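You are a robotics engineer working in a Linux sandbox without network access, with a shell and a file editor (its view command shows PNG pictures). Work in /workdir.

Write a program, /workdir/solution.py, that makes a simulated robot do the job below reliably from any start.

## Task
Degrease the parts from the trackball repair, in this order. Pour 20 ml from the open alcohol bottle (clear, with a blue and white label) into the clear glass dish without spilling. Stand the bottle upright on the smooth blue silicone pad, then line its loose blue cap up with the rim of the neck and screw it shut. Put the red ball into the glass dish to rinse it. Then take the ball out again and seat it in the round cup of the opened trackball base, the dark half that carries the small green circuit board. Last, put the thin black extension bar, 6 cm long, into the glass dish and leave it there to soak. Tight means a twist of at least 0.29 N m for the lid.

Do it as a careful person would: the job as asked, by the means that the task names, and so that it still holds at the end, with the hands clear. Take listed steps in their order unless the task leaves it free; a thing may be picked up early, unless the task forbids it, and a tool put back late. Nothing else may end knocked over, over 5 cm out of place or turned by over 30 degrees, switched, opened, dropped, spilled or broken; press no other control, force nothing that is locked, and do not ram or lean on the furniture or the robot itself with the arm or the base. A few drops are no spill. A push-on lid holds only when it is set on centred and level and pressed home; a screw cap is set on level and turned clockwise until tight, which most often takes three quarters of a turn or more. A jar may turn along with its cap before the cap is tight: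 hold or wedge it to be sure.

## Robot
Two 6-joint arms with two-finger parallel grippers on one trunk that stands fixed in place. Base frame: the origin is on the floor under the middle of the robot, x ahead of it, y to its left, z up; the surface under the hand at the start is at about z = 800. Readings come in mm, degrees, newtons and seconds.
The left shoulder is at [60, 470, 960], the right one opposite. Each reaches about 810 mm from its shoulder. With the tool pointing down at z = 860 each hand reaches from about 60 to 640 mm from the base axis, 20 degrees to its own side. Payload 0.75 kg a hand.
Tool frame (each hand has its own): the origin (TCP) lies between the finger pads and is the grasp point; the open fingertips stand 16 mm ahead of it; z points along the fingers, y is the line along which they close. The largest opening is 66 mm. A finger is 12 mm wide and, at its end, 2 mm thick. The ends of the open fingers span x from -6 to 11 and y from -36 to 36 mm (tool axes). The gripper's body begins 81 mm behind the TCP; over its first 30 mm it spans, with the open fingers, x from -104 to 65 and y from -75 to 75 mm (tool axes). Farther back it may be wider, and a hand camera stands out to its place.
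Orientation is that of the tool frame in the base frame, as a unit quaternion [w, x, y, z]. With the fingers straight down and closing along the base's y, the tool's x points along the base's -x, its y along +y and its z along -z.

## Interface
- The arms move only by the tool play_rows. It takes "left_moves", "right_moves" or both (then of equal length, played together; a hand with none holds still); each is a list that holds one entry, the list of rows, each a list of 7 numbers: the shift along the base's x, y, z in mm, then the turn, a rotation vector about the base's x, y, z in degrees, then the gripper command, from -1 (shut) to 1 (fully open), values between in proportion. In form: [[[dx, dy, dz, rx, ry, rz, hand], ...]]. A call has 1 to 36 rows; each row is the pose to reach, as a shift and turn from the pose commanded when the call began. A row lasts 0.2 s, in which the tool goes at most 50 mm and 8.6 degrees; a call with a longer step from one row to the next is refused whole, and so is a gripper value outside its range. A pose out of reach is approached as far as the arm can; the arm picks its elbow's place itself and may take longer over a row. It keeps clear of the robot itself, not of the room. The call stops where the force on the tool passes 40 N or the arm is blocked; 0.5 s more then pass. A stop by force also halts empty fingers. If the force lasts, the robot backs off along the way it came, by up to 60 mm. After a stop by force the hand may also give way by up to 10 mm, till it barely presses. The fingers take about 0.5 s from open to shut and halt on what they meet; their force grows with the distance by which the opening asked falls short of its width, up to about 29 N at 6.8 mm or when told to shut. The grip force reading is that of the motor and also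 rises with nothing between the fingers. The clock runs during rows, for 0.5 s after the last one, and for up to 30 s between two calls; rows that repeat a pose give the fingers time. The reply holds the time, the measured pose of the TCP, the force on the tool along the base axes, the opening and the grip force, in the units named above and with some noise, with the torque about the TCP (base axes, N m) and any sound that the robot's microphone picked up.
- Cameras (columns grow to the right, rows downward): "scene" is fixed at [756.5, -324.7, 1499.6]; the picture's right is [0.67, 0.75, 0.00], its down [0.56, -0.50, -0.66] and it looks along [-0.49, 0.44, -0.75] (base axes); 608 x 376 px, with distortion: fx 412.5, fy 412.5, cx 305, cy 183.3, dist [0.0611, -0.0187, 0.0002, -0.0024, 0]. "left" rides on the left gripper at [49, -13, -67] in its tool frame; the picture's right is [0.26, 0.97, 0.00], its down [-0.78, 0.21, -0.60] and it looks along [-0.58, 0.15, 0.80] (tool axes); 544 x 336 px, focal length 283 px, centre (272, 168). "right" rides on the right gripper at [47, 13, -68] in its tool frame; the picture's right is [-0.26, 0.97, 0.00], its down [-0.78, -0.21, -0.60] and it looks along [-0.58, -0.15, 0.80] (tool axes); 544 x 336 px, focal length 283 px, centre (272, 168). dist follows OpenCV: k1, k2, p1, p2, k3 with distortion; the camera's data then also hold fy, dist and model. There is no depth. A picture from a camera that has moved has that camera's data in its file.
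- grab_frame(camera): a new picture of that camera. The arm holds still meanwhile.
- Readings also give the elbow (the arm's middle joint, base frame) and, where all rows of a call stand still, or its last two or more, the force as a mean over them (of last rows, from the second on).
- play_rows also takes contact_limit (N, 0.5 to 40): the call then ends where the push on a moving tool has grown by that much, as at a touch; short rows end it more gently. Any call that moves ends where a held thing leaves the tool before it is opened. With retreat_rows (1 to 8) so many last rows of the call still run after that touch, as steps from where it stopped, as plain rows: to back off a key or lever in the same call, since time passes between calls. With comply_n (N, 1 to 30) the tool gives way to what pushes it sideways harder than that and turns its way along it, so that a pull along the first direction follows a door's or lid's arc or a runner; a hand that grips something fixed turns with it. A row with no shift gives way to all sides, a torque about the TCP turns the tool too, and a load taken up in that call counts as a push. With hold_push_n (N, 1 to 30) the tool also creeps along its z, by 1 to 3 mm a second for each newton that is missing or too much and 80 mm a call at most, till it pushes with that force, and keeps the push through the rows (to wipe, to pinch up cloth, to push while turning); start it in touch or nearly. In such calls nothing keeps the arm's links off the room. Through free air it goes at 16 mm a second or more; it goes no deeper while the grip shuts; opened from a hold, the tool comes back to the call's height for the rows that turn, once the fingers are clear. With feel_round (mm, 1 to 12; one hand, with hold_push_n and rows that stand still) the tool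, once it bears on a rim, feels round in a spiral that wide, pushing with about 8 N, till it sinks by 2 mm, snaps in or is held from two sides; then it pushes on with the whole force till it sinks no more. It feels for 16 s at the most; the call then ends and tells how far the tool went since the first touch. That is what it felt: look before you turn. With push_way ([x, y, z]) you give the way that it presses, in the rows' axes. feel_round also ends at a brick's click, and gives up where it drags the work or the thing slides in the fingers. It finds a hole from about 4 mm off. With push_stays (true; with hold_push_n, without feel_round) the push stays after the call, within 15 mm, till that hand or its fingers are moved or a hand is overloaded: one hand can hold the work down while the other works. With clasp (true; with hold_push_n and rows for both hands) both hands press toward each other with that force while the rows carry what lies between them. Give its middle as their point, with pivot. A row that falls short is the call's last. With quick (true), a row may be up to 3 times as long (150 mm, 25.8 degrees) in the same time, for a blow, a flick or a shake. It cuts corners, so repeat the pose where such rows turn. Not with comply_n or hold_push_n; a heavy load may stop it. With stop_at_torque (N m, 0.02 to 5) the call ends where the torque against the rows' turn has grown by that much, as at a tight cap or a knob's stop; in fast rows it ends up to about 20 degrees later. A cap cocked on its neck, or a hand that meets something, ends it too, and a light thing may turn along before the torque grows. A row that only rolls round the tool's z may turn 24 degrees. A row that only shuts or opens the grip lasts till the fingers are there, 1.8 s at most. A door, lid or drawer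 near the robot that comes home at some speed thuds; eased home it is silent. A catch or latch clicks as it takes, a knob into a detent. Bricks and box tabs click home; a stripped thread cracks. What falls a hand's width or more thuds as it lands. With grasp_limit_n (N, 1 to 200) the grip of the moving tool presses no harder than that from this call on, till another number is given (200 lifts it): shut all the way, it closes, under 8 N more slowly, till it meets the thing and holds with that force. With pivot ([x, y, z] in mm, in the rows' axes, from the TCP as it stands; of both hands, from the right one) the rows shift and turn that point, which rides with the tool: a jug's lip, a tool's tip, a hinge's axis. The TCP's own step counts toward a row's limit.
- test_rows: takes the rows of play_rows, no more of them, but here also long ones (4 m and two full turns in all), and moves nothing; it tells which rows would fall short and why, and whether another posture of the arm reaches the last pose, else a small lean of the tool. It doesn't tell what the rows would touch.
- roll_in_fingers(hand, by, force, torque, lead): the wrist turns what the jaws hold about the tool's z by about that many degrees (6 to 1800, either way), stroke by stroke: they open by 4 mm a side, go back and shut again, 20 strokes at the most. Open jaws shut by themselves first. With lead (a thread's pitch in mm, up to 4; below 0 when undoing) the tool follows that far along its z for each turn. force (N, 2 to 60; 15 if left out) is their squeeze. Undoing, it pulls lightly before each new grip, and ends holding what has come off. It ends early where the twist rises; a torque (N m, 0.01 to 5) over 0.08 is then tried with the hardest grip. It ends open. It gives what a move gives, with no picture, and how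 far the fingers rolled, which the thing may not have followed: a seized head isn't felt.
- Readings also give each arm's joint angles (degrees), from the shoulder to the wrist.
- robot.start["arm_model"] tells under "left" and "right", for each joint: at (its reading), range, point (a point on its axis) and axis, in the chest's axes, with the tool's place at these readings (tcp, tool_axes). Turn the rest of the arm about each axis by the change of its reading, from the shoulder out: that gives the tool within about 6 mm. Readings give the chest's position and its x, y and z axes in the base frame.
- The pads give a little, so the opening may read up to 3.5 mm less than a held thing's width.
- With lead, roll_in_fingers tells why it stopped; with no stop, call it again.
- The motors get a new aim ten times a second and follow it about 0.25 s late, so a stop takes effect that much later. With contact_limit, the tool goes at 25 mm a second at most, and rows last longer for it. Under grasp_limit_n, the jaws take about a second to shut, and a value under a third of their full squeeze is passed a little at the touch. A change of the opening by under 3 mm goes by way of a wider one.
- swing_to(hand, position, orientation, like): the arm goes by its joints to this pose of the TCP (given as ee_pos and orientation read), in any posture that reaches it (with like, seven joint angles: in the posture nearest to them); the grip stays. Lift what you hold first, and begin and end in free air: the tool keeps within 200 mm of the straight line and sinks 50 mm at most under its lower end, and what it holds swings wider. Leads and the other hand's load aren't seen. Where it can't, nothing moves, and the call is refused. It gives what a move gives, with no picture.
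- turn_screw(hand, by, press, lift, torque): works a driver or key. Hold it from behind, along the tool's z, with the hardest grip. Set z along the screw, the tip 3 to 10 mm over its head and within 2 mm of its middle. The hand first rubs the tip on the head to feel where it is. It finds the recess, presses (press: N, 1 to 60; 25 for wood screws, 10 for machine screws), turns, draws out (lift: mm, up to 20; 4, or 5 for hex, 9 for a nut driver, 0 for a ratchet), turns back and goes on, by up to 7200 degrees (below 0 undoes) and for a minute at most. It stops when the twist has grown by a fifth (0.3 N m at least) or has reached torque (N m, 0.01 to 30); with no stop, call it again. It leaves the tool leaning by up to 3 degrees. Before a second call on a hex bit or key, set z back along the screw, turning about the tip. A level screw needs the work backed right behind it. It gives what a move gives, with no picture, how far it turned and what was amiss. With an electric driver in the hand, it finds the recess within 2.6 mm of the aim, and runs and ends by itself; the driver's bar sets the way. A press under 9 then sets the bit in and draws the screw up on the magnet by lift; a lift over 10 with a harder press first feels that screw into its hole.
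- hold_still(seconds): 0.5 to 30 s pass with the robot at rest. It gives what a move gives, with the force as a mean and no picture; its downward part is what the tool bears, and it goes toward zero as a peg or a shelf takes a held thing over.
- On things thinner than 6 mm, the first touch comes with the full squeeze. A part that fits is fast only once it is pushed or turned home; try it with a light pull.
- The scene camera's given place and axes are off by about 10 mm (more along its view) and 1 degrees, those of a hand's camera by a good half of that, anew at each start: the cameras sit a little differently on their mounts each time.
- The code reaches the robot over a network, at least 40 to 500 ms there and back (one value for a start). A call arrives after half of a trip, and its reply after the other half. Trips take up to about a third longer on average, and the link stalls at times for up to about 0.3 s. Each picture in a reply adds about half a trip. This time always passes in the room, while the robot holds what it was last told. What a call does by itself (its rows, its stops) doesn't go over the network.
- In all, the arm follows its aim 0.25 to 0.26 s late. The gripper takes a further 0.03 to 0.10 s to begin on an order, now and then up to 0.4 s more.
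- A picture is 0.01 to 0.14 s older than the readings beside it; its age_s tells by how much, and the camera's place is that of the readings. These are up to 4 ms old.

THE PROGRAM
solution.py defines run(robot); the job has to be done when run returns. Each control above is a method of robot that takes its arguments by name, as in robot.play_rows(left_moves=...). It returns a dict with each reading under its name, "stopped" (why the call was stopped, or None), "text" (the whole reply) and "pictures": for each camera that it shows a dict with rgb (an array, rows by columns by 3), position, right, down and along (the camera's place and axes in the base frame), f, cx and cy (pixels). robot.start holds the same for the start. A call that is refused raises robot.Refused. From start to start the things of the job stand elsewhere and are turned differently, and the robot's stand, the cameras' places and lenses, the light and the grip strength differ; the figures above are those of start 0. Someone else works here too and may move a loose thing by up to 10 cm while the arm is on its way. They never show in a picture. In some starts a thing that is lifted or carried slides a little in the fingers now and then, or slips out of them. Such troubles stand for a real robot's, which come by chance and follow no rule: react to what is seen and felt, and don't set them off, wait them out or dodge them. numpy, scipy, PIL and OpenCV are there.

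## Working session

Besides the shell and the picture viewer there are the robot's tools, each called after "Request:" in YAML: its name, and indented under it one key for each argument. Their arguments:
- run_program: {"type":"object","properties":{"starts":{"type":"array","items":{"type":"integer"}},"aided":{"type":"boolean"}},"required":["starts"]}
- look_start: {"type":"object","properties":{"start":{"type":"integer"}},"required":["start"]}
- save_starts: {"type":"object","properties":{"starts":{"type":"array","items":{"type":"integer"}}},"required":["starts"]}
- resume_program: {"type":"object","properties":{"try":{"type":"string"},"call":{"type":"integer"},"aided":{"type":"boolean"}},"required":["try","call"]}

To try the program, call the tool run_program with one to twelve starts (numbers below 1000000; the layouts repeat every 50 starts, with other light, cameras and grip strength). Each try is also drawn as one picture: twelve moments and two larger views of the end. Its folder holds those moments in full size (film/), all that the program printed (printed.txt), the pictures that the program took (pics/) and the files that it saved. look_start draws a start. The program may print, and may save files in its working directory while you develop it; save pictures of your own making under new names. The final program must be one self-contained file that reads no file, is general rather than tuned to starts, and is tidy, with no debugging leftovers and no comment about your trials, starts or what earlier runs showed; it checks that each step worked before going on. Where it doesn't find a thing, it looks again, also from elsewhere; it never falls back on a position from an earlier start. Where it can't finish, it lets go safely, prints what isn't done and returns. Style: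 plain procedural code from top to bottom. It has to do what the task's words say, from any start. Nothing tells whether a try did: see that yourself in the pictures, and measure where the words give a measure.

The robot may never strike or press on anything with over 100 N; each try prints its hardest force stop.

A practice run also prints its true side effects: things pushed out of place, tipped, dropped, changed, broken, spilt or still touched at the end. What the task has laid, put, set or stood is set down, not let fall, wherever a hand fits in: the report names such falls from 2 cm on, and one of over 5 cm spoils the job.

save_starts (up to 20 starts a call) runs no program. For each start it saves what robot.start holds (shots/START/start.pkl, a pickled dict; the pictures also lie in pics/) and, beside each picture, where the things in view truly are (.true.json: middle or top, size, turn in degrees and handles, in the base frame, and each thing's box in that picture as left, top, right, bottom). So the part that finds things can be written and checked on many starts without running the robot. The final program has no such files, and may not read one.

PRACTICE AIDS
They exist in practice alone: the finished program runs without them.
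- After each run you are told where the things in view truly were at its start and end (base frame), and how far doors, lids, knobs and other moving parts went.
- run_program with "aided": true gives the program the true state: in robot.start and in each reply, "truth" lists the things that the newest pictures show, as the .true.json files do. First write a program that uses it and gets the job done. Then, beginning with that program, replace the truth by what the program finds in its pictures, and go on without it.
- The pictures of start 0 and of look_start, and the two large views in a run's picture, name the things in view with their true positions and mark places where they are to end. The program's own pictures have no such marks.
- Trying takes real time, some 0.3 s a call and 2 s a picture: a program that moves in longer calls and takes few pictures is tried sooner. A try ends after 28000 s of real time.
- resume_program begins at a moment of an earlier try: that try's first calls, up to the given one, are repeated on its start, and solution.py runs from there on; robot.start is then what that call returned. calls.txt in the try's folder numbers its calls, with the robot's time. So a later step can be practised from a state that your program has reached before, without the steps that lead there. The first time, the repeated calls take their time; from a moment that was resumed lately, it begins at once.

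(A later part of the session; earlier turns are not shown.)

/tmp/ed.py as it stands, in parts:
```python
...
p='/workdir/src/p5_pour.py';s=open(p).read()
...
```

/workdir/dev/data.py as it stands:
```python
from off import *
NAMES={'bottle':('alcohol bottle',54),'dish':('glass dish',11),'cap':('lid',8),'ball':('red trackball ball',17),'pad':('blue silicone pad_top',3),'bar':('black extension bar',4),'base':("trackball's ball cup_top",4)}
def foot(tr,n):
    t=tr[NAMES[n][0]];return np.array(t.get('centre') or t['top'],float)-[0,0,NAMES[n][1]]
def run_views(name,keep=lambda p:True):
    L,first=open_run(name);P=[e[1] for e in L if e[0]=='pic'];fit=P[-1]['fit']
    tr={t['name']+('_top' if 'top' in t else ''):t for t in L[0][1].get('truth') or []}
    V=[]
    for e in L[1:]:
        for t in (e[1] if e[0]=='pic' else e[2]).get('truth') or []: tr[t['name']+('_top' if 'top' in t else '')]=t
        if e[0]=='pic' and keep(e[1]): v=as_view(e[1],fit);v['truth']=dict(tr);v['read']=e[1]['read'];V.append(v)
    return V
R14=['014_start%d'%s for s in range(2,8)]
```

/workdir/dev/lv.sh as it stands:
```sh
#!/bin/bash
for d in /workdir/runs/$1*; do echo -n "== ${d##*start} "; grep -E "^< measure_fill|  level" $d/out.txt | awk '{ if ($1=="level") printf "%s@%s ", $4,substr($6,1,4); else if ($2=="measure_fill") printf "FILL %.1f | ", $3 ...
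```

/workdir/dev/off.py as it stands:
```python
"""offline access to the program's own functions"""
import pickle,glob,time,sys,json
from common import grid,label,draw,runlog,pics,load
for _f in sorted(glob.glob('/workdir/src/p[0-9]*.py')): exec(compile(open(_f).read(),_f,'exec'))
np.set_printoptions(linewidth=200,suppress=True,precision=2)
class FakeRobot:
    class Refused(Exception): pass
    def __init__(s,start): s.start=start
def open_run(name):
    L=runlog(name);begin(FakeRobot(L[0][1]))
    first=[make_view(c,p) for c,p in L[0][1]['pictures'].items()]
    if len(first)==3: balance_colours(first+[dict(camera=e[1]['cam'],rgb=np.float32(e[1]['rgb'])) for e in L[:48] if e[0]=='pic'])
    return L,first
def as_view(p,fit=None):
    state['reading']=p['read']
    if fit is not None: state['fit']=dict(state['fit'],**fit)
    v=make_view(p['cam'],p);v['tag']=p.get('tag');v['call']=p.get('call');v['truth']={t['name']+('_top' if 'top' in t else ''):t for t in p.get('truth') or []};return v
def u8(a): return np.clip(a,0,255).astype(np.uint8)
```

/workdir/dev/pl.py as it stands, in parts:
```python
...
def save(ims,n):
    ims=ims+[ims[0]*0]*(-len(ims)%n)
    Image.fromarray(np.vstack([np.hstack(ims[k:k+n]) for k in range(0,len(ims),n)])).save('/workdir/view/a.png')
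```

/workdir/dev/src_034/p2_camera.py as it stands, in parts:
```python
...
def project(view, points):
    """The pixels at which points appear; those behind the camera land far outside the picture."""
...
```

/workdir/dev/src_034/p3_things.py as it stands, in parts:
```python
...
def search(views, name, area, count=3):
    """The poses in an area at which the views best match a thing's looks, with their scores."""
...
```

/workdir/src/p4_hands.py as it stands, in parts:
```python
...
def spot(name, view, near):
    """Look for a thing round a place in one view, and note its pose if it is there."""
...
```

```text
truly, at the start (base frame, mm): alcohol bottle middle [353.0, -11.0, 854.0], turned -33.0 degrees; glass dish middle [317.0, -129.0, 811.0], turned -59.0 degrees; blue silicone pad top [420.0, 150.0, 803.0], turned -90.0 degrees; red trackball ball middle [500.0, -190.0, 824.0], turned -90.0 degrees; trackball's ball cup top [591.0, 45.0, 807.0], turned -90.0 degrees; black extension bar middle [558.0, -50.0, 807.0], turned -90.0 degrees; blue silicone pad middle [420.0, 150.0, 801.0], turned -90.0 degrees; small white dish middle [500.0, -190.0, 810.0], turned -90.0 degrees; lid middle [460.0, 20.0, 808.0], turned -90.0 degrees; battery test button middle [512.0, -250.0, 819.0], slid to -0.0 (shut 0.0, open 2.0); battery tester middle [550.0, -250.0, 816.0], turned -90.0 degrees; grey and purple screwdriver middle [645.0, -84.0, 814.0], turned 97.0 degrees; cooling fan rotor middle [560.0, -390.0, 810.0], turned to -0.0 degrees (shut 0.0, open 360.0); small cooling fan middle [560.0, -390.0, 809.0], turned -90.0 degrees; trackball base middle [614.0, 29.0, 814.0], turned -90.0 degrees
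truly, at the end (base frame, mm): alcohol bottle middle [422.0, 136.0, 857.0], turned -34.0 degrees; glass dish middle [318.0, -130.0, 811.0], turned -59.0 degrees; blue silicone pad top [420.0, 150.0, 803.0], turned -90.0 degrees; red trackball ball middle [591.0, 45.0, 824.0], turned -4.0 degrees; trackball's ball cup top [591.0, 45.0, 807.0], turned -90.0 degrees; black extension bar middle [316.0, -126.0, 808.0], turned 114.0 degrees; lid middle [422.0, 136.0, 907.0], turned 40.0 degrees; battery test button middle [512.0, -250.0, 819.0], slid to -0.0 (shut 0.0, open 2.0); blue silicone pad middle [420.0, 150.0, 801.0], turned -90.0 degrees; cooling fan rotor middle [560.0, -390.0, 810.0], turned to -0.0 degrees (shut 0.0, open 360.0); small cooling fan middle [560.0, -390.0, 809.0], turned -90.0 degrees; small white dish middle [500.0, -190.0, 810.0], turned -90.0 degrees; charge button middle [540.0, -550.0, 825.0], slid to -0.0 (shut 0.0, open 2.0); battery tester middle [550.0, -250.0, 816.0], turned -90.0 degrees; battery charger middle [570.0, -530.0, 819.0], turned -90.0 degrees
truly, parts that move: battery test button slides from 0 (shut) to 2 (open) mm: -0 at the start, -0 to -0 on the way, -0 at the end; cooling fan rotor turns from 0 (shut) to 360 (open) degrees: -0 at the start, -0 to -0 on the way, -0 at the end; charge button slides from 0 (shut) to 2 (open) mm: -0 at the start, -0 to -0 on the way, -0 at the end; scroll wheel turns from 0 (shut) to 360 (open) degrees: 0 at the start, 0 to 0 on the way, 0 at the end; battery tester contact slides from 0 (shut) to 3 (open) mm: -0 at the start, -0 to -0 on the way, -0 at the end; crocodile clip jaw turns from 0 (shut) to 24 (open) degrees: -0 at the start, -0 to -0 on the way, -0 at the end; button board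 screw turns from 0 (shut) to 360 (open) degrees: 360 at the start, 360 to 360 on the way, 360 at the end; right silver button slides from 0 (shut) to 0 (open) mm: -0 at the start, -0 to -0 on the way, -0 at the end
Poured 20.5 ml.
Setback: the fingers missed the bar.
The job is done.

start 431: the program ran to its end; ended at 892 s after 464 calls; force stops 0; side effects: none; picture: runs/041_start431/film.png
truly, at the start (base frame, mm): alcohol bottle middle [365.0, 29.0, 854.0], turned -90.0 degrees; glass dish middle [418.0, -94.0, 811.0], turned -173.0 degrees; blue silicone pad top [420.0, 150.0, 803.0], turned -90.0 degrees; red trackball ball middle [500.0, -190.0, 824.0], turned -90.0 degrees; trackball's ball cup top [591.0, 45.0, 807.0], turned -90.0 degrees; black extension bar middle [558.0, -50.0, 807.0], turned -90.0 degrees; blue silicone pad middle [420.0, 150.0, 801.0], turned -90.0 degrees; lid middle [460.0, 20.0, 808.0], turned -90.0 degrees; small white dish middle [500.0, -190.0, 810.0], turned -90.0 degrees; battery test button middle [512.0, -250.0, 819.0], slid to -0.0 (shut 0.0, open 2.0); battery tester contact middle [548.0, -250.0, 828.0], slid to -0.0 (shut 0.0, open 3.0); battery tester middle [550.0, -250.0, 816.0], turned -90.0 degrees; trackball base middle [614.0, 29.0, 814.0], turned -90.0 degrees; green grid mat middle [651.0, 99.0, 801.0], turned -90.0 degrees; crocodile clip jaw middle [685.0, 147.0, 816.0], turned to -0.0 degrees (shut 0.0, open 24.0); cooling fan rotor middle [560.0, -390.0, 810.0], turned to -0.0 degrees (shut 0.0, open 360.0)
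truly, at the end (base frame, mm): alcohol bottle middle [417.0, 143.0, 857.0], turned -34.0 degrees; glass dish middle [418.0, -94.0, 811.0], turned -173.0 degrees; blue silicone pad top [421.0, 150.0, 803.0], turned -90.0 degrees; red trackball ball middle [593.0, 48.0, 824.0], turned -59.0 degrees; trackball's ball cup top [593.0, 48.0, 807.0], turned -92.0 degrees; black extension bar middle [421.0, -92.0, 808.0], turned -74.0 degrees; lid middle [417.0, 143.0, 907.0], turned 16.0 degrees; battery test button middle [512.0, -250.0, 819.0], slid to -0.0 (shut 0.0, open 2.0); blue silicone pad middle [421.0, 150.0, 801.0], turned -90.0 degrees; battery tester contact middle [548.0, -250.0, 828.0], slid to -0.0 (shut 0.0, open 3.0); cooling fan rotor middle [560.0, -390.0, 810.0], turned to -0.0 degrees (shut 0.0, open 360.0); small cooling fan middle [560.0, -390.0, 809.0], turned -90.0 degrees; small white dish middle [500.0, -190.0, 810.0], turned -90.0 degrees; battery tester middle [550.0, -250.0, 816.0], turned -90.0 degrees; battery charger middle [570.0, -530.0, 819.0], turned -90.0 degrees
truly, parts that move: battery test button slides from 0 (shut) to 2 (open) mm: -0 at the start, -0 to -0 on the way, -0 at the end; battery tester contact slides from 0 (shut) to 3 (open) mm: -0 at the start, -0 to -0 on the way, -0 at the end; crocodile clip jaw turns from 0 (shut) to 24 (open) degrees: -0 at the start, -0 to -0 on the way, -0 at the end; cooling fan rotor turns from 0 (shut) to 360 (open) degrees: -0 at the start, -0 to -0 on the way, -0 at the end; scroll wheel turns from 0 (shut) to 360 (open) degrees: 0 at the start, 0 to 0 on the way, 0 at the end; power supply switch turns from -12 (shut) to 12 (open) degrees: -12 at the start, -12 to -12 on the way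, -12 at the end; button board screw turns from 0 (shut) to 360 (open) degrees: 360 at the start, 360 to 360 on the way, 360 at the end; red tactile button slides from 0 (shut) to 0 (open) mm: -0 at the start, -0 to -0 on the way, -0 at the end
Poured 20.6 ml.
The job is done.

start 432: the program ran to its end; ended at 855 s after 459 calls; force stops 0; side effects: none; picture: runs/041_start432/film.png
truly, at the start (base frame, mm): alcohol bottle middle [323.0, 5.0, 854.0], turned -157.0 degrees; glass dish middle [383.0, -261.0, 811.0], turned -140.0 degrees; blue silicone pad top [420.0, 100.0, 803.0], turned -90.0 degrees; red trackball ball middle [500.0, -240.0, 824.0], turned -90.0 degrees; trackball's ball cup top [591.0, -5.0, 807.0], turned -90.0 degrees; black extension bar middle [558.0, -100.0, 807.0], turned -90.0 degrees; blue silicone pad middle [420.0, 100.0, 801.0], turned -90.0 degrees; lid middle [460.0, -30.0, 808.0], turned -90.0 degrees; small white dish middle [500.0, -240.0, 810.0], turned -90.0 degrees; battery test button middle [512.0, -300.0, 819.0], slid to -0.0 (shut 0.0, open 2.0); trackball base middle [614.0, -21.0, 814.0], turned -90.0 degrees; green grid mat middle [651.0, 49.0, 801.0], turned -90.0 degrees; battery tester middle [550.0, -300.0, 816.0], turned -90.0 degrees; small nut socket middle [685.0, 80.0, 815.0], turned -90.0 degrees; crocodile clip jaw middle [685.0, 97.0, 816.0], turned to -0.0 degrees (shut 0.0, open 24.0); steel crocodile clip middle [685.0, 99.0, 813.0], turned -90.0 degrees
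truly, at the end (base frame, mm): alcohol bottle middle [421.0, 102.0, 857.0], turned -162.0 degrees; glass dish middle [383.0, -261.0, 811.0], turned -140.0 degrees; blue silicone pad top [421.0, 100.0, 803.0], turned -90.0 degrees; red trackball ball middle [591.0, -5.0, 824.0], turned -66.0 degrees; trackball's ball cup top [591.0, -5.0, 807.0], turned -90.0 degrees; black extension bar middle [383.0, -258.0, 808.0], turned -86.0 degrees; lid middle [421.0, 102.0, 907.0], turned -14.0 degrees; battery test button middle [512.0, -300.0, 819.0], slid to -0.0 (shut 0.0, open 2.0); small white dish middle [500.0, -240.0, 810.0], turned -90.0 degrees; battery tester middle [550.0, -300.0, 816.0], turned -90.0 degrees; cooling fan rotor middle [560.0, -440.0, 810.0], turned to -0.0 degrees (shut 0.0, open 360.0); small cooling fan middle [560.0, -440.0, 809.0], turned -90.0 degrees; blue silicone pad middle [421.0, 100.0, 801.0], turned -90.0 degrees
truly, parts that move: battery test button slides from 0 (shut) to 2 (open) mm: -0 at the start, -0 to -0 on the way, -0 at the end; crocodile clip jaw turns from 0 (shut) to 24 (open) degrees: -0 at the start, -0 to -0 on the way, -0 at the end; cooling fan rotor turns from 0 (shut) to 360 (open) degrees: -0 at the start, -0 to -0 on the way, -0 at the end; scroll wheel turns from 0 (shut) to 360 (open) degrees: 0 at the start, 0 to 0 on the way, 0 at the end; battery tester contact slides from 0 (shut) to 3 (open) mm: -0 at the start, -0 to -0 on the way, -0 at the end; button board screw turns from 0 (shut) to 360 (open) degrees: 360 at the start, 360 to 360 on the way, 360 at the end; near board screw turns from 0 (shut) to 360 (open) degrees: 360 at the start, 360 to 360 on the way, 360 at the end; red tactile button slides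 from 0 (shut) to 0 (open) mm: -0 at the start, -0 to -0 on the way, -0 at the end
Poured 19.5 ml.
The job is done.

start 434: the program ran to its end; ended at 839 s after 448 calls; force stops 0; side effects: none; picture: runs/041_start434/film.png
truly, at the start (base frame, mm): alcohol bottle middle [399.0, -18.0, 854.0], turned 10.0 degrees; glass dish middle [347.0, -185.0, 811.0], turned -89.0 degrees; blue silicone pad top [420.0, 100.0, 803.0], turned -90.0 degrees; red trackball ball middle [500.0, -240.0, 824.0], turned -90.0 degrees; trackball's ball cup top [591.0, -5.0, 807.0], turned -90.0 degrees; black extension bar middle [558.0, -100.0, 807.0], turned -90.0 degrees; battery test button middle [512.0, -300.0, 819.0], slid to -0.0 (shut 0.0, open 2.0); small white dish middle [500.0, -240.0, 810.0], turned -90.0 degrees; blue silicone pad middle [420.0, 100.0, 801.0], turned -90.0 degrees; battery tester middle [550.0, -300.0, 816.0], turned -90.0 degrees; lid middle [460.0, -30.0, 808.0], turned -90.0 degrees; cooling fan rotor middle [560.0, -440.0, 810.0], turned to -0.0 degrees (shut 0.0, open 360.0); small cooling fan middle [560.0, -440.0, 809.0], turned -90.0 degrees; cooling fan lead middle [694.0, -381.0, 860.0]; steel screw dish middle [665.0, -335.0, 809.0], turned -90.0 degrees; grey and purple screwdriver middle [645.0, -134.0, 814.0], turned 97.0 degrees
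truly, at the end (base frame, mm): alcohol bottle middle [418.0, 103.0, 857.0], turned 14.0 degrees; glass dish middle [347.0, -184.0, 811.0], turned -89.0 degrees; blue silicone pad top [420.0, 100.0, 803.0], turned -90.0 degrees; red trackball ball middle [591.0, -4.0, 824.0], turned -64.0 degrees; trackball's ball cup top [591.0, -4.0, 807.0], turned -90.0 degrees; black extension bar middle [343.0, -184.0, 808.0], turned -75.0 degrees; lid middle [418.0, 103.0, 907.0], turned -13.0 degrees; battery test button middle [512.0, -300.0, 819.0], slid to -0.0 (shut 0.0, open 2.0); small white dish middle [500.0, -240.0, 810.0], turned -90.0 degrees; battery tester middle [550.0, -300.0, 816.0], turned -90.0 degrees; cooling fan rotor middle [560.0, -440.0, 810.0], turned to -0.0 degrees (shut 0.0, open 360.0); small cooling fan middle [560.0, -440.0, 809.0], turned -90.0 degrees; blue silicone pad middle [420.0, 100.0, 801.0], turned -90.0 degrees
truly, parts that move: battery test button slides from 0 (shut) to 2 (open) mm: -0 at the start, -0 to -0 on the way, -0 at the end; cooling fan rotor turns from 0 (shut) to 360 (open) degrees: -0 at the start, -0 to -0 on the way, -0 at the end; charge button slides from 0 (shut) to 2 (open) mm: -0 at the start, -0 to -0 on the way, -0 at the end; crocodile clip jaw turns from 0 (shut) to 24 (open) degrees: -0 at the start, -0 to -0 on the way, -0 at the end; scroll wheel turns from 0 (shut) to 360 (open) degrees: 0 at the start, 0 to 0 on the way, 0 at the end; battery tester contact slides from 0 (shut) to 3 (open) mm: -0 at the start, -0 to -0 on the way, -0 at the end; button board screw turns from 0 (shut) to 360 (open) degrees: 360 at the start, 360 to 360 on the way, 360 at the end; near board screw turns from 0 (shut)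 to 360 (open) degrees: 360 at the start, 360 to 360 on the way, 360 at the end
Poured 19.8 ml.
The job is done.

start 436: the program ran to its end; ended at 772 s after 428 calls; force stops 0; side effects: none; picture: runs/041_start436/film.png
truly, at the start (base frame, mm): alcohol bottle middle [281.0, 18.0, 854.0], turned -3.0 degrees; glass dish middle [341.0, -85.0, 811.0], turned 174.0 degrees; blue silicone pad top [420.0, 150.0, 803.0], turned -90.0 degrees; red trackball ball middle [500.0, -190.0, 824.0], turned -90.0 degrees; trackball's ball cup top [591.0, 45.0, 807.0], turned -90.0 degrees; black extension bar middle [558.0, -50.0, 807.0], turned -90.0 degrees; blue silicone pad middle [420.0, 150.0, 801.0], turned -90.0 degrees; small white dish middle [500.0, -190.0, 810.0], turned -90.0 degrees; battery test button middle [512.0, -250.0, 819.0], slid to -0.0 (shut 0.0, open 2.0); lid middle [460.0, 20.0, 808.0], turned -90.0 degrees; battery tester middle [550.0, -250.0, 816.0], turned -90.0 degrees; cooling fan rotor middle [560.0, -390.0, 810.0], turned to -0.0 degrees (shut 0.0, open 360.0); small cooling fan middle [560.0, -390.0, 809.0], turned -90.0 degrees; grey and purple screwdriver middle [645.0, -84.0, 814.0], turned 97.0 degrees; steel screw dish middle [665.0, -285.0, 809.0], turned -90.0 degrees; trackball base middle [614.0, 29.0, 814.0], turned -90.0 degrees
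truly, at the end (base frame, mm): alcohol bottle middle [411.0, 145.0, 857.0], turned -10.0 degrees; glass dish middle [341.0, -85.0, 811.0], turned 174.0 degrees; blue silicone pad top [420.0, 150.0, 803.0], turned -90.0 degrees; red trackball ball middle [591.0, 45.0, 824.0], turned -82.0 degrees; trackball's ball cup top [591.0, 45.0, 807.0], turned -90.0 degrees; black extension bar middle [344.0, -85.0, 808.0], turned -66.0 degrees; lid middle [411.0, 145.0, 907.0], turned 33.0 degrees; battery test button middle [512.0, -250.0, 819.0], slid to -0.0 (shut 0.0, open 2.0); blue silicone pad middle [420.0, 150.0, 801.0], turned -90.0 degrees; cooling fan rotor middle [560.0, -390.0, 810.0], turned to -0.0 degrees (shut 0.0, open 360.0); small cooling fan middle [560.0, -390.0, 809.0], turned -90.0 degrees; small white dish middle [500.0, -190.0, 810.0], turned -90.0 degrees; battery tester middle [550.0, -250.0, 816.0], turned -90.0 degrees; charge button middle [540.0, -550.0, 825.0], slid to -0.0 (shut 0.0, open 2.0); battery charger middle [570.0, -530.0, 819.0], turned -90.0 degrees
truly, parts that move: battery test button slides from 0 (shut) to 2 (open) mm: -0 at the start, -0 to -0 on the way, -0 at the end; cooling fan rotor turns from 0 (shut) to 360 (open) degrees: -0 at the start, -0 to -0 on the way, -0 at the end; charge button slides from 0 (shut) to 2 (open) mm: -0 at the start, -0 to -0 on the way, -0 at the end; scroll wheel turns from 0 (shut) to 360 (open) degrees: 0 at the start, 0 to 0 on the way, 0 at the end; crocodile clip jaw turns from 0 (shut) to 24 (open) degrees: -0 at the start, -0 to -0 on the way, -0 at the end; battery tester contact slides from 0 (shut) to 3 (open) mm: -0 at the start, -0 to -0 on the way, -0 at the end; button board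 screw turns from 0 (shut) to 360 (open) degrees: 360 at the start, 360 to 360 on the way, 360 at the end; left silver button slides from 0 (shut) to 0 (open) mm: -0 at the start, -0 to -0 on the way, -0 at the end
Poured 19.9 ml.
The job is done.
```

```bash
cd /workdir/dev && python3 s.py 041; ./lv.sh 041 | sed -E 's/(FILL [0-9.]+ \|).* ([0-9.]+@[0-9.]+ [0-9.]+@[0-9.]+ FILL)/\1 \2/'; grep -n -B14 -A6 "TROUBLE" ../runs/041_start427/out.txt | cut -c1-220 | head -30; cat capst.py | head -30
```

```text
== 041_start402 Poured 20.3 ml. The job is done.  78.09 kin 77.30
== 041_start408 Poured 19.7 ml. The job is done.  78.79 kin 78.72
== 041_start412 Poured 19.8 ml. The job is done.  78.22 kin 77.61
== 041_start415 Poured 19.5 ml. The job is done.  78.51 kin 78.22
== 041_start419 Poured 20.6 ml. The job is done.  78.02 kin 77.46
== 041_start423 Poured 20.9 ml. The job is done.  78.20 kin 77.97
   moved: 346 carry trackball base [1 4 0]
== 041_start425 Poured 19.8 ml. The job is done.  78.08 kin 78.37
   moved: 381 carry trackball base [-3  1  0]
== 041_start427 Poured 20.5 ml. The job is done.  78.17 kin 77.84
   TROUBLE 410 soak_bar the fingers missed the bar <= fit 406 bar r moved [-0.5 3.0 -0.1] sup 0.31 err [85.7 -45.8 -0.6] T 90
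   moved: 408 soak_bar grey and purple screwdriver [ 1 -4  0]; 409 soak_bar grey and purple screwdriver [-2 -2  0]
== 041_start431 Poured 20.6 ml. The job is done.  77.65 kin 77.52
   moved: 405 carry trackball base [1 3 0]
== 041_start432 Poured 19.5 ml. The job is done.  78.58 kin 78.80
== 041_start434 Poured 19.8 ml. The job is done.  78.36 kin 78.11
== 041_start436 Poured 19.9 ml. The job is done.  78.15 kin 78.02
== 402 FILL 78.6 | 20.3@80.8 20.3@80.8 FILL 57.8 | 
== 408 FILL 77.7 | 19.5@81.0 19.8@81.0 FILL 58.1 | 
== 412 FILL 78.6 | 19.8@80.5 19.8@80.5 FILL 58.6 | 
== 415 FILL 78.6 | 19.5@80.4 19.5@80.4 FILL 59.4 | 
== 419 FILL 78.8 | 20.6@80.1 20.6@80.1 FILL 57.8 | 
== 423 FILL 78.8 | 20.6@80.0 21.1@80.0 FILL 57.8 | 
== 425 FILL 78.6 | 19.5@80.2 20.1@80.2 FILL 58.3 | 
== 427 FILL 78.6 | 20.3@81.4 20.6@81.4 FILL 57.2 | 
== 431 FILL 78.6 | 20.6@81.2 20.6@81.1 FILL 57.5 | 
== 432 FILL 78.3 | 19.5@81.1 19.5@80.9 FILL 58.1 | 
== 434 FILL 78.6 | 19.8@80.5 19.8@80.5 FILL 58.6 | 
== 436 FILL 78.6 | 19.8@81.1 20.1@81.1 FILL 59.2 | 
209-  room 14.0 left handiest move_bar
210-> grasp right bar lean 40 swing -24
211-  fit 404 bar r [644.2 -94.8 806.5] moved [-1.3 1.8 -0.1] tilt 0.0 sup 0.24 vis 0.91 err [86.2 -44.8 -0.5] T 90
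212-  fit 404 bar r [650.6 -95.5 806.6] moved [1.1 1.2 0.0] tilt 0.0 sup 0.22 vis 1.00 err [92.6 -45.5 -0.4] T 90
213-  fit 404 bar r [646.7 -93.2 806.6] moved [1.2 -0.6 0.0] tilt 0.0 sup 0.33 vis 0.95 err [88.7 -43.2 -0.4] T 90
214-  fit 404 bar r [641.7 -94.7 806.6] moved [0.2 1.9 -0.0] tilt 0.0 sup 0.25 vis 0.88 err [83.7 -44.7 -0.4] T 90
215-  fit 404 bar r [646.1 -98.6 806.6] moved [0.6 2.0 0.0] tilt 0.0 sup 0.13 vis 1.00 err [88.1 -48.6 -0.4] T 90
216-  fit 406 bar r [642.8 -95.7 806.4] moved [-1.4 -0.8 -0.1] tilt 0.0 sup 0.28 vis 1.00 err [84.8 -45.7 -0.6] T 90
217-  fit 406 bar r [647.5 -94.9 806.4] moved [-0.7 -0.1 -0.1] tilt 0.0 sup 0.30 vis 1.00 err [89.5 -44.9 -0.6] T 90
218-  fit 406 bar r [641.9 -93.3 806.3] moved [-2.3 -2.5 -0.2] tilt 0.0 sup 0.20 vis 1.00 err [83.9 -43.3 -0.7] T 90
219-  fit 406 bar r [639.3 -95.5 806.4] moved [-0.9 -0.7 -0.1] tilt 0.0 sup 0.24 vis 1.00 err [81.3 -45.5 -0.6] T 90
220-  fit 406 bar r [643.7 -95.8 806.4] moved [-0.5 3.0 -0.1] tilt 0.0 sup 0.31 vis 1.00 err [85.7 -45.8 -0.6] T 90
221-  @ 410  right [635.9 -95.2 821.6] err [-1.4 2.7 4.1] [0.3 -0.0 0.0] q [40 58 50 -32 38 47] lag [-0.20 -3.15 0.98 -0.94 -0.58 0.78] F [16.2 15.6 -7.3] M [0.23 -0.30 0.19] gap 19.5
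222-    bar[558 -50 807]/90/-90.0
223:  TROUBLE 410 soak_bar the fingers missed the bar
224-> 410 754.9 clear_hands
225-> 416 765.3 soak_bar
226-  search 419 dish 1 1.00[316 -129] 0.25[296 -207] 0.21[366 -67] 0.21[438 -49] 0.20[394 -51] 0.20[366 -169]
227-  fit 419 dish r [316.0 -128.6 811.4] moved [0.1 0.1 0.4] tilt 0.0 sup 0.94 vis 1.00 err [-1.0 0.4 0.4] T 0
228-  search 422 bar 1 0.66[639 -110] 0.64[674 14] 0.60[707 3] 0.58[628 -27] 0.58[528 -171] 0.54[584 33]
229-  search 425 bar 1 0.93[559 -52] 0.78[574 -234] 0.72[637 -103] 0.69[686 -2] 0.64[571 -133] 0.63[759 -144]
import glob,re,collections,sys
R=collections.defaultdict(list)
for d in sorted(sum([glob.glob('/workdir/runs/%s*/out.txt'%p) for p in sys.argv[1:]],[])):
    L=open(d).read().split('\n');lean=None
    for i,l in enumerate(L):
        if l.startswith('> grasp left cap'): lean=l.split()[5]+'/'+str(abs(int(l.split()[7])))
        if re.match(r'> \d+ \S+ set_cap_on',l):
            a=int(l.split()[1]);n=0
            for m in L[i+1:]:
                n+=' neck ' in m
                if m.startswith('> ') or 'TROUBLE' in m: break
            R[lean].append('%d:%d%s'%(n,int(m.split()[1])-a,'!'*('TROUBLE' in m)))
for k,v in R.items(): print(k,*v)
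```

```bash
cd /workdir/dev && grep -n " bar " ../runs/041_start427/out.txt | cut -c1-180 | sed -n '1,6p;16,30p'; echo; python3 - <<'E'
import glob,re
# survey + locate scores for the bar over all recent runs
import numpy as np,pickle
for d in sorted(glob.glob('/workdir/runs/03[4-8]*')+glob.glob('/workdir/runs/04*')):
    L=open(d+'/out.txt').read().split('\n')
    s=[l for l in L if re.match(r'  search \d+ bar',l)]
    if len(s)<2: continue
    st=int(d.split('start')[1])
    out=[]
    for l in s[:3]:
        m=re.findall(r'([\d.]+)\[(-?\d+) (-?\d+)\]',l);out.append(' '.join('%s[%s %s]'%x for x in m[:2]))
    print(d.split('/')[-1],' | '.join(out))
E
```

```text
200:  search 393 bar 1 0.86[558 -50] 0.78[564 -278] 0.75[589 -386]
201:  search 397 bar 1 0.92[559 -51] 0.71[684 37] 0.71[683 4] 0.66[657 -91] 0.66[530 -132] 0.62[683 -85]
202:  fit 397 bar r [557.4 -50.6 806.7] moved [-1.6 0.4 -0.0] tilt 0.0 sup 0.12 vis 1.00 err [-0.6 -0.6 -0.3] T 90
203:  search 401 bar 1 0.89[560 -53] 0.79[646 -99] 0.62[671 33] 0.60[613 -99] 0.60[474 -168] 0.57[613 -21]
204:  fit 401 bar r [560.9 -52.7 806.7] moved [0.9 0.3 -0.0] tilt 0.0 sup 0.22 vis 1.00 err [2.9 -2.7 -0.3] T 90
205:  fit 401 bar r [645.5 -96.6 806.6] moved [-0.5 2.4 -0.1] tilt 0.0 sup 0.39 vis 1.00 err [87.5 -46.6 -0.4] T 90
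219:  fit 406 bar r [639.3 -95.5 806.4] moved [-0.9 -0.7 -0.1] tilt 0.0 sup 0.24 vis 1.00 err [81.3 -45.5 -0.6] T 90
220:  fit 406 bar r [643.7 -95.8 806.4] moved [-0.5 3.0 -0.1] tilt 0.0 sup 0.31 vis 1.00 err [85.7 -45.8 -0.6] T 90
228:  search 422 bar 1 0.66[639 -110] 0.64[674 14] 0.60[707 3] 0.58[628 -27] 0.58[528 -171] 0.54[584 33]
229:  search 425 bar 1 0.93[559 -52] 0.78[574 -234] 0.72[637 -103] 0.69[686 -2] 0.64[571 -133] 0.63[759 -144]
230:  fit 425 bar r [557.4 -52.9 806.6] moved [-1.4 -1.3 -0.1] tilt 0.0 sup 0.20 vis 1.00 err [-0.6 -2.9 -0.4] T 90
231:  search 429 bar 1 0.87[558 -50] 0.78[564 -278] 0.74[589 -385]
232:  search 433 bar 1 0.91[560 -51] 0.73[687 33] 0.72[638 -103] 0.66[530 -132] 0.65[697 -8] 0.62[691 65]
233:  fit 433 bar r [557.8 -51.7 806.6] moved [-2.2 -0.7 -0.1] tilt 0.0 sup 0.17 vis 1.00 err [-0.2 -1.7 -0.4] T 90
234:  search 437 bar 1 0.88[561 -53] 0.63[671 34] 0.61[476 -166] 0.58[613 -20] 0.57[622 7] 0.49[676 60]
235:  fit 437 bar r [558.6 -51.9 806.7] moved [-2.4 1.1 -0.0] tilt 0.0 sup 0.36 vis 1.00 err [0.6 -1.9 -0.3] T 90
240:> grasp right bar lean 25 swing -38
241:  fit 440 bar r [558.7 -51.7 806.6] moved [0.1 0.1 -0.1] tilt 0.0 sup 0.62 vis 1.00 err [0.7 -1.7 -0.4] T 90
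242:  fit 442 bar r [558.6 -51.7 806.8] moved [-0.0 -0.0 0.2] tilt 0.0 sup 0.70 vis 1.00 err [0.6 -1.7 -0.2] T 90
245:  fit 448 bar r [558.0 -52.0 826.1] moved [1.9 0.0 0.4] tilt 5.3 sup 0.50 vis 0.34 err [3.0 -2.0 -1.9] T 93
250:  fit 455 bar r [312.2 -126.1 843.1] moved [-3.3 -0.2 2.4] tilt 4.2 sup 0.52 vis 0.36 err [-0.8 0.9 0.1] T 91

034_start212 0.88[704 73] 0.88[559 -102] | 0.77[798 20] 0.77[709 75] | 0.76[777 -2] 0.73[692 10]
034_start215 0.91[562 -50] 0.79[712 -25] | 0.94[563 -49] 0.59[426 71] | 0.93[447 -89] 0.68[397 -85]
034_start221 0.89[558 1] 0.63[597 125] | 0.94[558 2] 0.65[612 -51] | 0.92[388 -47] 0.65[345 -38]
034_start223 0.88[563 -42] 0.76[571 -270] | 0.91[563 -45] 0.66[674 17] | 0.93[443 -62] 0.59[499 -73]
034_start224 0.90[557 -103] 0.75[706 72] | 0.90[556 -104] 0.65[627 -149] | 0.94[406 -134] 0.56[470 -226]
034_start228 0.90[560 -49] 0.76[758 127] | 0.93[560 -50] 0.66[699 -7] | 0.91[378 -131] 0.52[339 -110]
034_start229 0.88[561 -49] 0.79[566 -281] | 0.94[562 -51] 0.65[615 -105] | 0.93[397 -69] 0.48[351 -86]
034_start230 0.87[559 -51] 0.84[567 -283] | 0.92[560 -54] 0.63[698 -11] | 0.92[375 -110] 0.63[330 -90]
034_start231 0.92[561 -58] 0.83[564 -234] | 0.93[562 -56] 0.66[700 -14] | 0.92[420 -100] 0.56[473 -180]
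034_start233 0.91[563 -52] 0.77[710 -23] | 0.95[564 -51] 0.64[618 -105] | 0.92[347 -140] 0.71[302 -122]
034_start234 0.91[561 -99] 0.78[759 79] | 0.89[561 -98] 0.65[634 -142] | 0.93[351 -185] 0.61[305 -179]
034_start236 0.91[558 -51] 0.69[534 -182] | 0.93[557 -54] 0.68[681 34] | 0.88[559 -52] 0.75[645 -98]
038_start113 0.89[557 -54] 0.69[759 121] | 0.91[561 -49] 0.67[695 67] | 0.94[379 -143] 0.52[469 -178]
038_start305 0.91[567 -52] 0.70[713 -19] | 0.94[567 -50] 0.59[600 66] | 0.94[331 -149] 0.68[283 -142]
038_start311 0.86[562 -48] 0.76[597 -397] | 0.94[563 -50] 0.68[674 11] | 0.93[367 -140] 0.55[369 -96]
038_start326 0.85[560 -49] 0.76[629 -295] | 0.94[560 -55] 0.70[697 -14] | 0.94[339 -158] 0.67[290 -164]
038_start335 0.91[563 -50] 0.81[615 -252] | 0.95[562 -50] 0.61[679 2] | 0.90[323 -118] 0.71[281 -109]
038_start352 0.90[562 -91] 0.66[539 -222] | 0.89[561 -91] 0.69[634 -135] | 0.93[354 -241] 0.68[316 -218]
038_start357 0.93[558 -99] 0.83[560 -411] | 0.90[556 -100] 0.69[629 -145] | 0.93[352 -185] 0.57[304 -181]
040_start106 0.93[566 -48] 0.68[386 149] | 0.93[564 -48] 0.71[675 12] | 0.93[384 -171] 0.68[341 -146]
040_start139 0.87[562 1] 0.75[568 -225] | 0.91[563 0] 0.71[674 60] | 0.94[419 -28] 0.57[466 -11]
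040_start16 0.89[562 -45] 0.80[565 -281] | 0.94[562 -48] 0.64[613 -101] | 0.93[386 -147] 0.60[404 -101]
040_start18 0.90[556 0] 0.74[626 -29] | 0.94[557 -3] 0.67[416 118] | 0.95[308 -48] 0.67[265 -66]
040_start29 0.92[563 -51] 0.87[565 -361] | 0.95[562 -51] 0.60[593 62] | 0.94[398 -70] 0.47[313 -183]
040_start301 0.89[566 -99] 0.76[713 77] | 0.89[565 -99] 0.65[637 -144] | 0.93[404 -121] 0.51[355 -133]
040_start305 0.91[567 -52] 0.71[713 -19] | 0.93[567 -51] 0.63[641 -24] | 0.93[328 -144] 0.67[282 -143]
040_start38 0.90[558 -50] 0.86[570 -285] | 0.92[560 -52] 0.65[687 36] | 0.90[292 -119] 0.64[250 -112]
041_start402 0.94[563 -91] 0.88[571 -402] | 0.90[560 -92] 0.68[634 -135] | 0.93[350 -245] 0.62[316 -218]
041_start408 0.94[559 -51] 0.87[567 -226] | 0.94[560 -50] 0.62[672 8] | 0.93[431 -83] 0.67[387 -107]
041_start412 0.89[558 -101] 0.71[627 -145] | 0.95[557 -100] 0.58[632 -73] | 0.94[401 -138] 0.55[351 -137]
041_start415 0.91[561 -50] 0.75[668 14] | 0.92[562 -51] 0.75[699 -8] | 0.93[446 -87] 0.66[397 -80]
041_start419 0.92[560 -46] 0.70[363 203] | 0.91[559 -47] 0.69[495 -67] | 0.94[446 -53] 0.77[495 -60]
041_start423 0.89[563 -42] 0.78[579 -272] | 0.91[563 -43] 0.64[485 97] | 0.91[446 -62] 0.64[479 -168]
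041_start425 0.89[554 -99] 0.81[699 76] | 0.95[554 -98] 0.61[624 -70] | 0.93[407 -270] 0.55[406 -224]
041_start427 0.86[558 -50] 0.78[564 -278] | 0.92[559 -51] 0.71[684 37] | 0.89[560 -53] 0.79[646 -99]
041_start431 0.88[561 -56] 0.72[234 206] | 0.94[562 -54] 0.66[691 34] | 0.93[424 -95] 0.51[466 -118]
041_start432 0.90[555 -104] 0.73[609 -310] | 0.94[554 -103] 0.67[529 -231] | 0.93[379 -261] 0.53[402 -223]
041_start434 0.88[561 -94] 0.87[575 -331] | 0.90[561 -97] 0.65[633 -142] | 0.93[348 -182] 0.67[304 -172]
041_start436 0.88[556 -49] 0.85[568 -280] | 0.94[558 -52] 0.65[684 35] | 0.93[343 -85] 0.67[295 -100]
```

```bash
cd /workdir/dev && cat > ss.py <<'E'
"""ss.py name: score/support of true and false candidates in spot()"""
import glob,re,sys,numpy as np
name=sys.argv[1];T=[];F=[]
for d in sorted(glob.glob('/workdir/runs/0[2-9]*')):
    if int(d.split('/')[-1][:3])<int(sys.argv[2]): continue
    try: L=open(d+'/out.txt').read().split('\n')
    except: continue
    for i,l in enumerate(L):
        if re.match(r'  search \d+ %s 1 '%name,l):
            c=[(float(a),int(b),int(c)) for a,b,c in re.findall(r'([\d.]+)\[(-?\d+) (-?\d+)\]',l)]
            if len(c)!=6: continue
            for k,m in enumerate(L[i+1:i+7]):
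                if not m.startswith('  fit %s %s'%(l.split()[1],name)): break
                e=re.search(r'err \[(\S+) (\S+)',m);s=re.search(r'sup (\S+) vis (\S+)',m)
                if not e: continue
                (T if np.hypot(float(e[1]),float(e[2]))<17 else F).append((c[k][0],float(s[1]),float(s[2]),d.split('/')[-1]+':'+l.split()[1]))
print(name,len(T),len(F))
print(' true low score',sorted(T)[:7]);print(' true low sup',sorted(T,key=lambda x:x[1])[:9])
print(' false hi score',sorted(F)[::-1][:6]);print(' false hi sup',sorted(F,key=lambda x:-x[1])[:6])
E
for n in bar bottle dish pad cap ball base; do python3 ss.py $n 28; done
```

```text
bar 141 2
 true low score [(0.88, 0.36, 1.0, '041_start427:437'), (0.88, 0.5, 1.0, '034_start236:363'), (0.89, 0.22, 1.0, '041_start427:401'), (0.89, 0.52, 1.0, '032_start117:346'), (0.89, 0.56, 1.0, '040_start301:388'), (0.89, 0.72, 1.0, '034_start234:365'), (0.89, 0.72, 1.0, '038_start352:378')]
 true low sup [(0.92, 0.12, 1.0, '041_start427:397'), (0.91, 0.17, 1.0, '041_start427:433'), (0.93, 0.2, 1.0, '041_start427:425'), (0.89, 0.22, 1.0, '041_start427:401'), (0.93, 0.25, 1.0, '034_start236:359'), (0.93, 0.28, 1.0, '033_start122:361'), (0.92, 0.28, 1.0, '040_start38:369'), (0.9, 0.28, 1.0, '041_start402:399'), (0.94, 0.29, 1.0, '032_start126:361')]
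 false hi score [(0.82, 0.5, 1.0, '033_start119:359'), (0.79, 0.39, 1.0, '041_start427:401')]
 false hi sup [(0.82, 0.5, 1.0, '033_start119:359'), (0.79, 0.39, 1.0, '041_start427:401')]
bottle 542 2894
 true low score [(0.16, 0.07, 1.0, '038_start301:91'), (0.2, 0.32, 1.0, '031_start139:183'), (0.2, 0.34, 1.0, '031_start139:145'), (0.2, 0.36, 1.0, '031_start139:218'), (0.21, 0.29, 1.0, '031_start139:126'), (0.21, 0.31, 1.0, '031_start139:142'), (0.21, 0.41, 1.0, '031_start139:255')]
 true low sup [(0.16, 0.07, 1.0, '038_start301:91'), (0.23, 0.09, 1.0, '039_start301:139'), (0.24, 0.12, 1.0, '039_start317:220'), (0.25, 0.17, 1.0, '039_start317:194'), (0.23, 0.22, 1.0, '032_start139:365'), (0.32, 0.25, 1.0, '039_start305:179'), (0.28, 0.26, 1.0, '038_start335:266'), (0.32, 0.28, 1.0, '040_start139:195'), (0.21, 0.29, 1.0, '031_start139:126')]
 false hi score [(0.38, 0.21, 1.0, '038_start301:161'), (0.37, 0.22, 1.0, '038_start301:91'), (0.36, 0.14, 1.0, '034_start236:276'), (0.35, 0.22, 1.0, '039_start339:275'), (0.35, 0.18, 1.0, '032_start139:365'), (0.35, 0.14, 1.0, '032_start117:270')]
 false hi sup [(0.24, 0.45, 0.65, '038_start301:138'), (0.26, 0.44, 0.69, '039_start301:180'), (0.28, 0.43, 1.0, '038_start301:111'), (0.25, 0.42, 0.62, '038_start301:170'), (0.17, 0.42, 0.15, '039_start339:248'), (0.31, 0.38, 1.0, '038_start301:120')]
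dish 390 0
 true low score [(0.7, 0.89, 0.74, '034_start212:69'), (0.97, 0.89, 1.0, '030_start108:244'), (0.97, 0.9, 1.0, '041_start425:60'), (0.98, 0.92, 1.0, '036_start135:161'), (0.98, 0.93, 1.0, '033_start135:245'), (0.98, 0.93, 1.0, '038_start305:327'), (0.99, 0.81, 1.0, '038_start357:395')]
 true low sup [(1.0, 0.71, 1.0, '033_start118:66'), (1.0, 0.76, 1.0, '030_start108:62'), (1.0, 0.76, 1.0, '041_start423:359'), (1.0, 0.81, 1.0, '036_start222:166'), (0.99, 0.81, 1.0, '038_start357:66'), (1.0, 0.81, 1.0, '038_start357:322'), (0.99, 0.81, 1.0, '038_start357:395'), (1.0, 0.82, 1.0, '028_start53:252'), (1.0, 0.82, 1.0, '028_start53:348')]
 false hi score []
 false hi sup []
pad 186 0
 true low score [(0.63, 0.72, 1.0, '040_start16:59'), (0.65, 0.65, 0.97, '041_start419:168'), (0.68, 0.56, 1.0, '031_start116:59'), (0.69, 0.64, 1.0, '031_start120:56'), (0.7, 0.7, 1.0, '031_start139:139'), (0.7, 0.7, 1.0, '037_start311:66'), (0.7, 0.73, 1.0, '034_start233:150')]
 true low sup [(0.68, 0.56, 1.0, '031_start116:59'), (0.8, 0.56, 1.0, '033_start111:170'), (0.8, 0.56, 1.0, '038_start335:172'), (0.8, 0.58, 1.0, '040_start38:190'), (0.82, 0.59, 1.0, '031_start116:147'), (0.72, 0.62, 1.0, '032_start139:270'), (0.89, 0.62, 1.0, '036_start215:241'), (0.84, 0.64, 1.0, '030_start100:147'), (0.69, 0.64, 1.0, '031_start120:56')]
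 false hi score []
 false hi sup []
cap 77 10
 true low score [(0.74, 0.65, 1.0, '031_start125:172'), (0.78, 0.74, 0.84, '041_start434:236'), (0.84, 0.76, 1.0, '040_start301:227'), (0.87, 0.66, 1.0, '034_start212:200'), (0.88, 0.58, 1.0, '041_start425:214'), (0.88, 0.72, 1.0, '041_start412:216'), (0.9, 0.84, 1.0, '038_start357:205')]
 true low sup [(1.0, 0.36, 1.0, '038_start311:201'), (0.99, 0.41, 1.0, '031_start120:158'), (0.95, 0.41, 1.0, '034_start224:183'), (0.99, 0.42, 1.0, '031_start139:225'), (1.0, 0.42, 1.0, '040_start38:203'), (0.99, 0.44, 1.0, '031_start104:176'), (1.0, 0.44, 1.0, '031_start106:204'), (1.0, 0.45, 1.0, '033_start119:159'), (0.99, 0.45, 1.0, '033_start139:177')]
 false hi score [(0.98, 0.12, 1.0, '038_start352:188'), (0.97, 0.2, 1.0, '038_start352:204'), (0.95, 0.14, 1.0, '038_start352:208'), (0.95, 0.09, 1.0, '041_start434:233'), (0.95, 0.08, 1.0, '041_start434:222'), (0.92, 0.23, 1.0, '038_start352:198')]
 false hi sup [(0.76, 0.23, 1.0, '034_start234:175'), (0.92, 0.23, 1.0, '038_start352:198'), (0.74, 0.23, 1.0, '038_start352:201'), (0.97, 0.2, 1.0, '038_start352:204'), (0.95, 0.14, 1.0, '038_start352:208'), (0.98, 0.12, 1.0, '038_start352:188')]
ball 274 0
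 true low score [(0.99, 0.38, 1.0, '034_start221:352'), (0.99, 0.53, 1.0, '031_start120:307'), (1.0, 0.42, 1.0, '032_start118:477'), (1.0, 0.44, 1.0, '033_start118:358'), (1.0, 0.44, 1.0, '038_start352:369'), (1.0, 0.62, 1.0, '040_start139:374'), (1.0, 0.69, 1.0, '032_start117:337')]
 true low sup [(0.99, 0.38, 1.0, '034_start221:352'), (1.0, 0.42, 1.0, '032_start118:477'), (1.0, 0.44, 1.0, '033_start118:358'), (1.0, 0.44, 1.0, '038_start352:369'), (0.99, 0.53, 1.0, '031_start120:307'), (1.0, 0.62, 1.0, '040_start139:374'), (1.0, 0.69, 1.0, '032_start117:337'), (1.0, 0.69, 1.0, '032_start132:341'), (1.0, 0.69, 1.0, '041_start432:412')]
 false hi score []
 false hi sup []
base 139 0
 true low score [(0.8, 0.58, 1.0, '032_start132:338'), (0.8, 0.85, 1.0, '031_start113:292'), (0.81, 0.69, 1.0, '032_start126:346'), (0.81, 0.69, 1.0, '034_start234:353'), (0.81, 0.79, 1.0, '041_start434:399'), (0.81, 0.81, 1.0, '041_start427:382'), (0.82, 0.55, 1.0, '038_start113:337')]
 true low sup [(0.95, 0.26, 1.0, '038_start326:323'), (0.88, 0.3, 0.9, '032_start106:302'), (0.94, 0.34, 1.0, '032_start139:410'), (0.95, 0.4, 1.0, '033_start139:304'), (0.95, 0.4, 1.0, '041_start408:340'), (0.95, 0.42, 1.0, '034_start236:314'), (0.95, 0.42, 1.0, '040_start18:371'), (0.94, 0.44, 1.0, '040_start106:360'), (0.95, 0.44, 1.0, '040_start139:341')]
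 false hi score []
 false hi sup []
```

```bash
cd /workdir/dev && python3 - <<'E'
from data import *
V=run_views('041_start427',lambda p:p['call'] in (397,401,404,440))
ims=[]
for v in V:
    c=project(v,np.array([600,-65,806.]))
    im=u8(v['rgb']);x,y=int(c[0]),int(c[1]);x=np.clip(x,110,434);y=np.clip(y,80,256)
    ims.append(cv2.resize(im[y-80:y+80,x-110:x+110],None,fx=3,fy=3,interpolation=cv2.INTER_CUBIC))
from PIL import Image
Image.fromarray(np.vstack([np.hstack(ims[:2]),np.hstack(ims[2:])])).save('/workdir/view/bar427.png')
E
```

```text
(no output)
```

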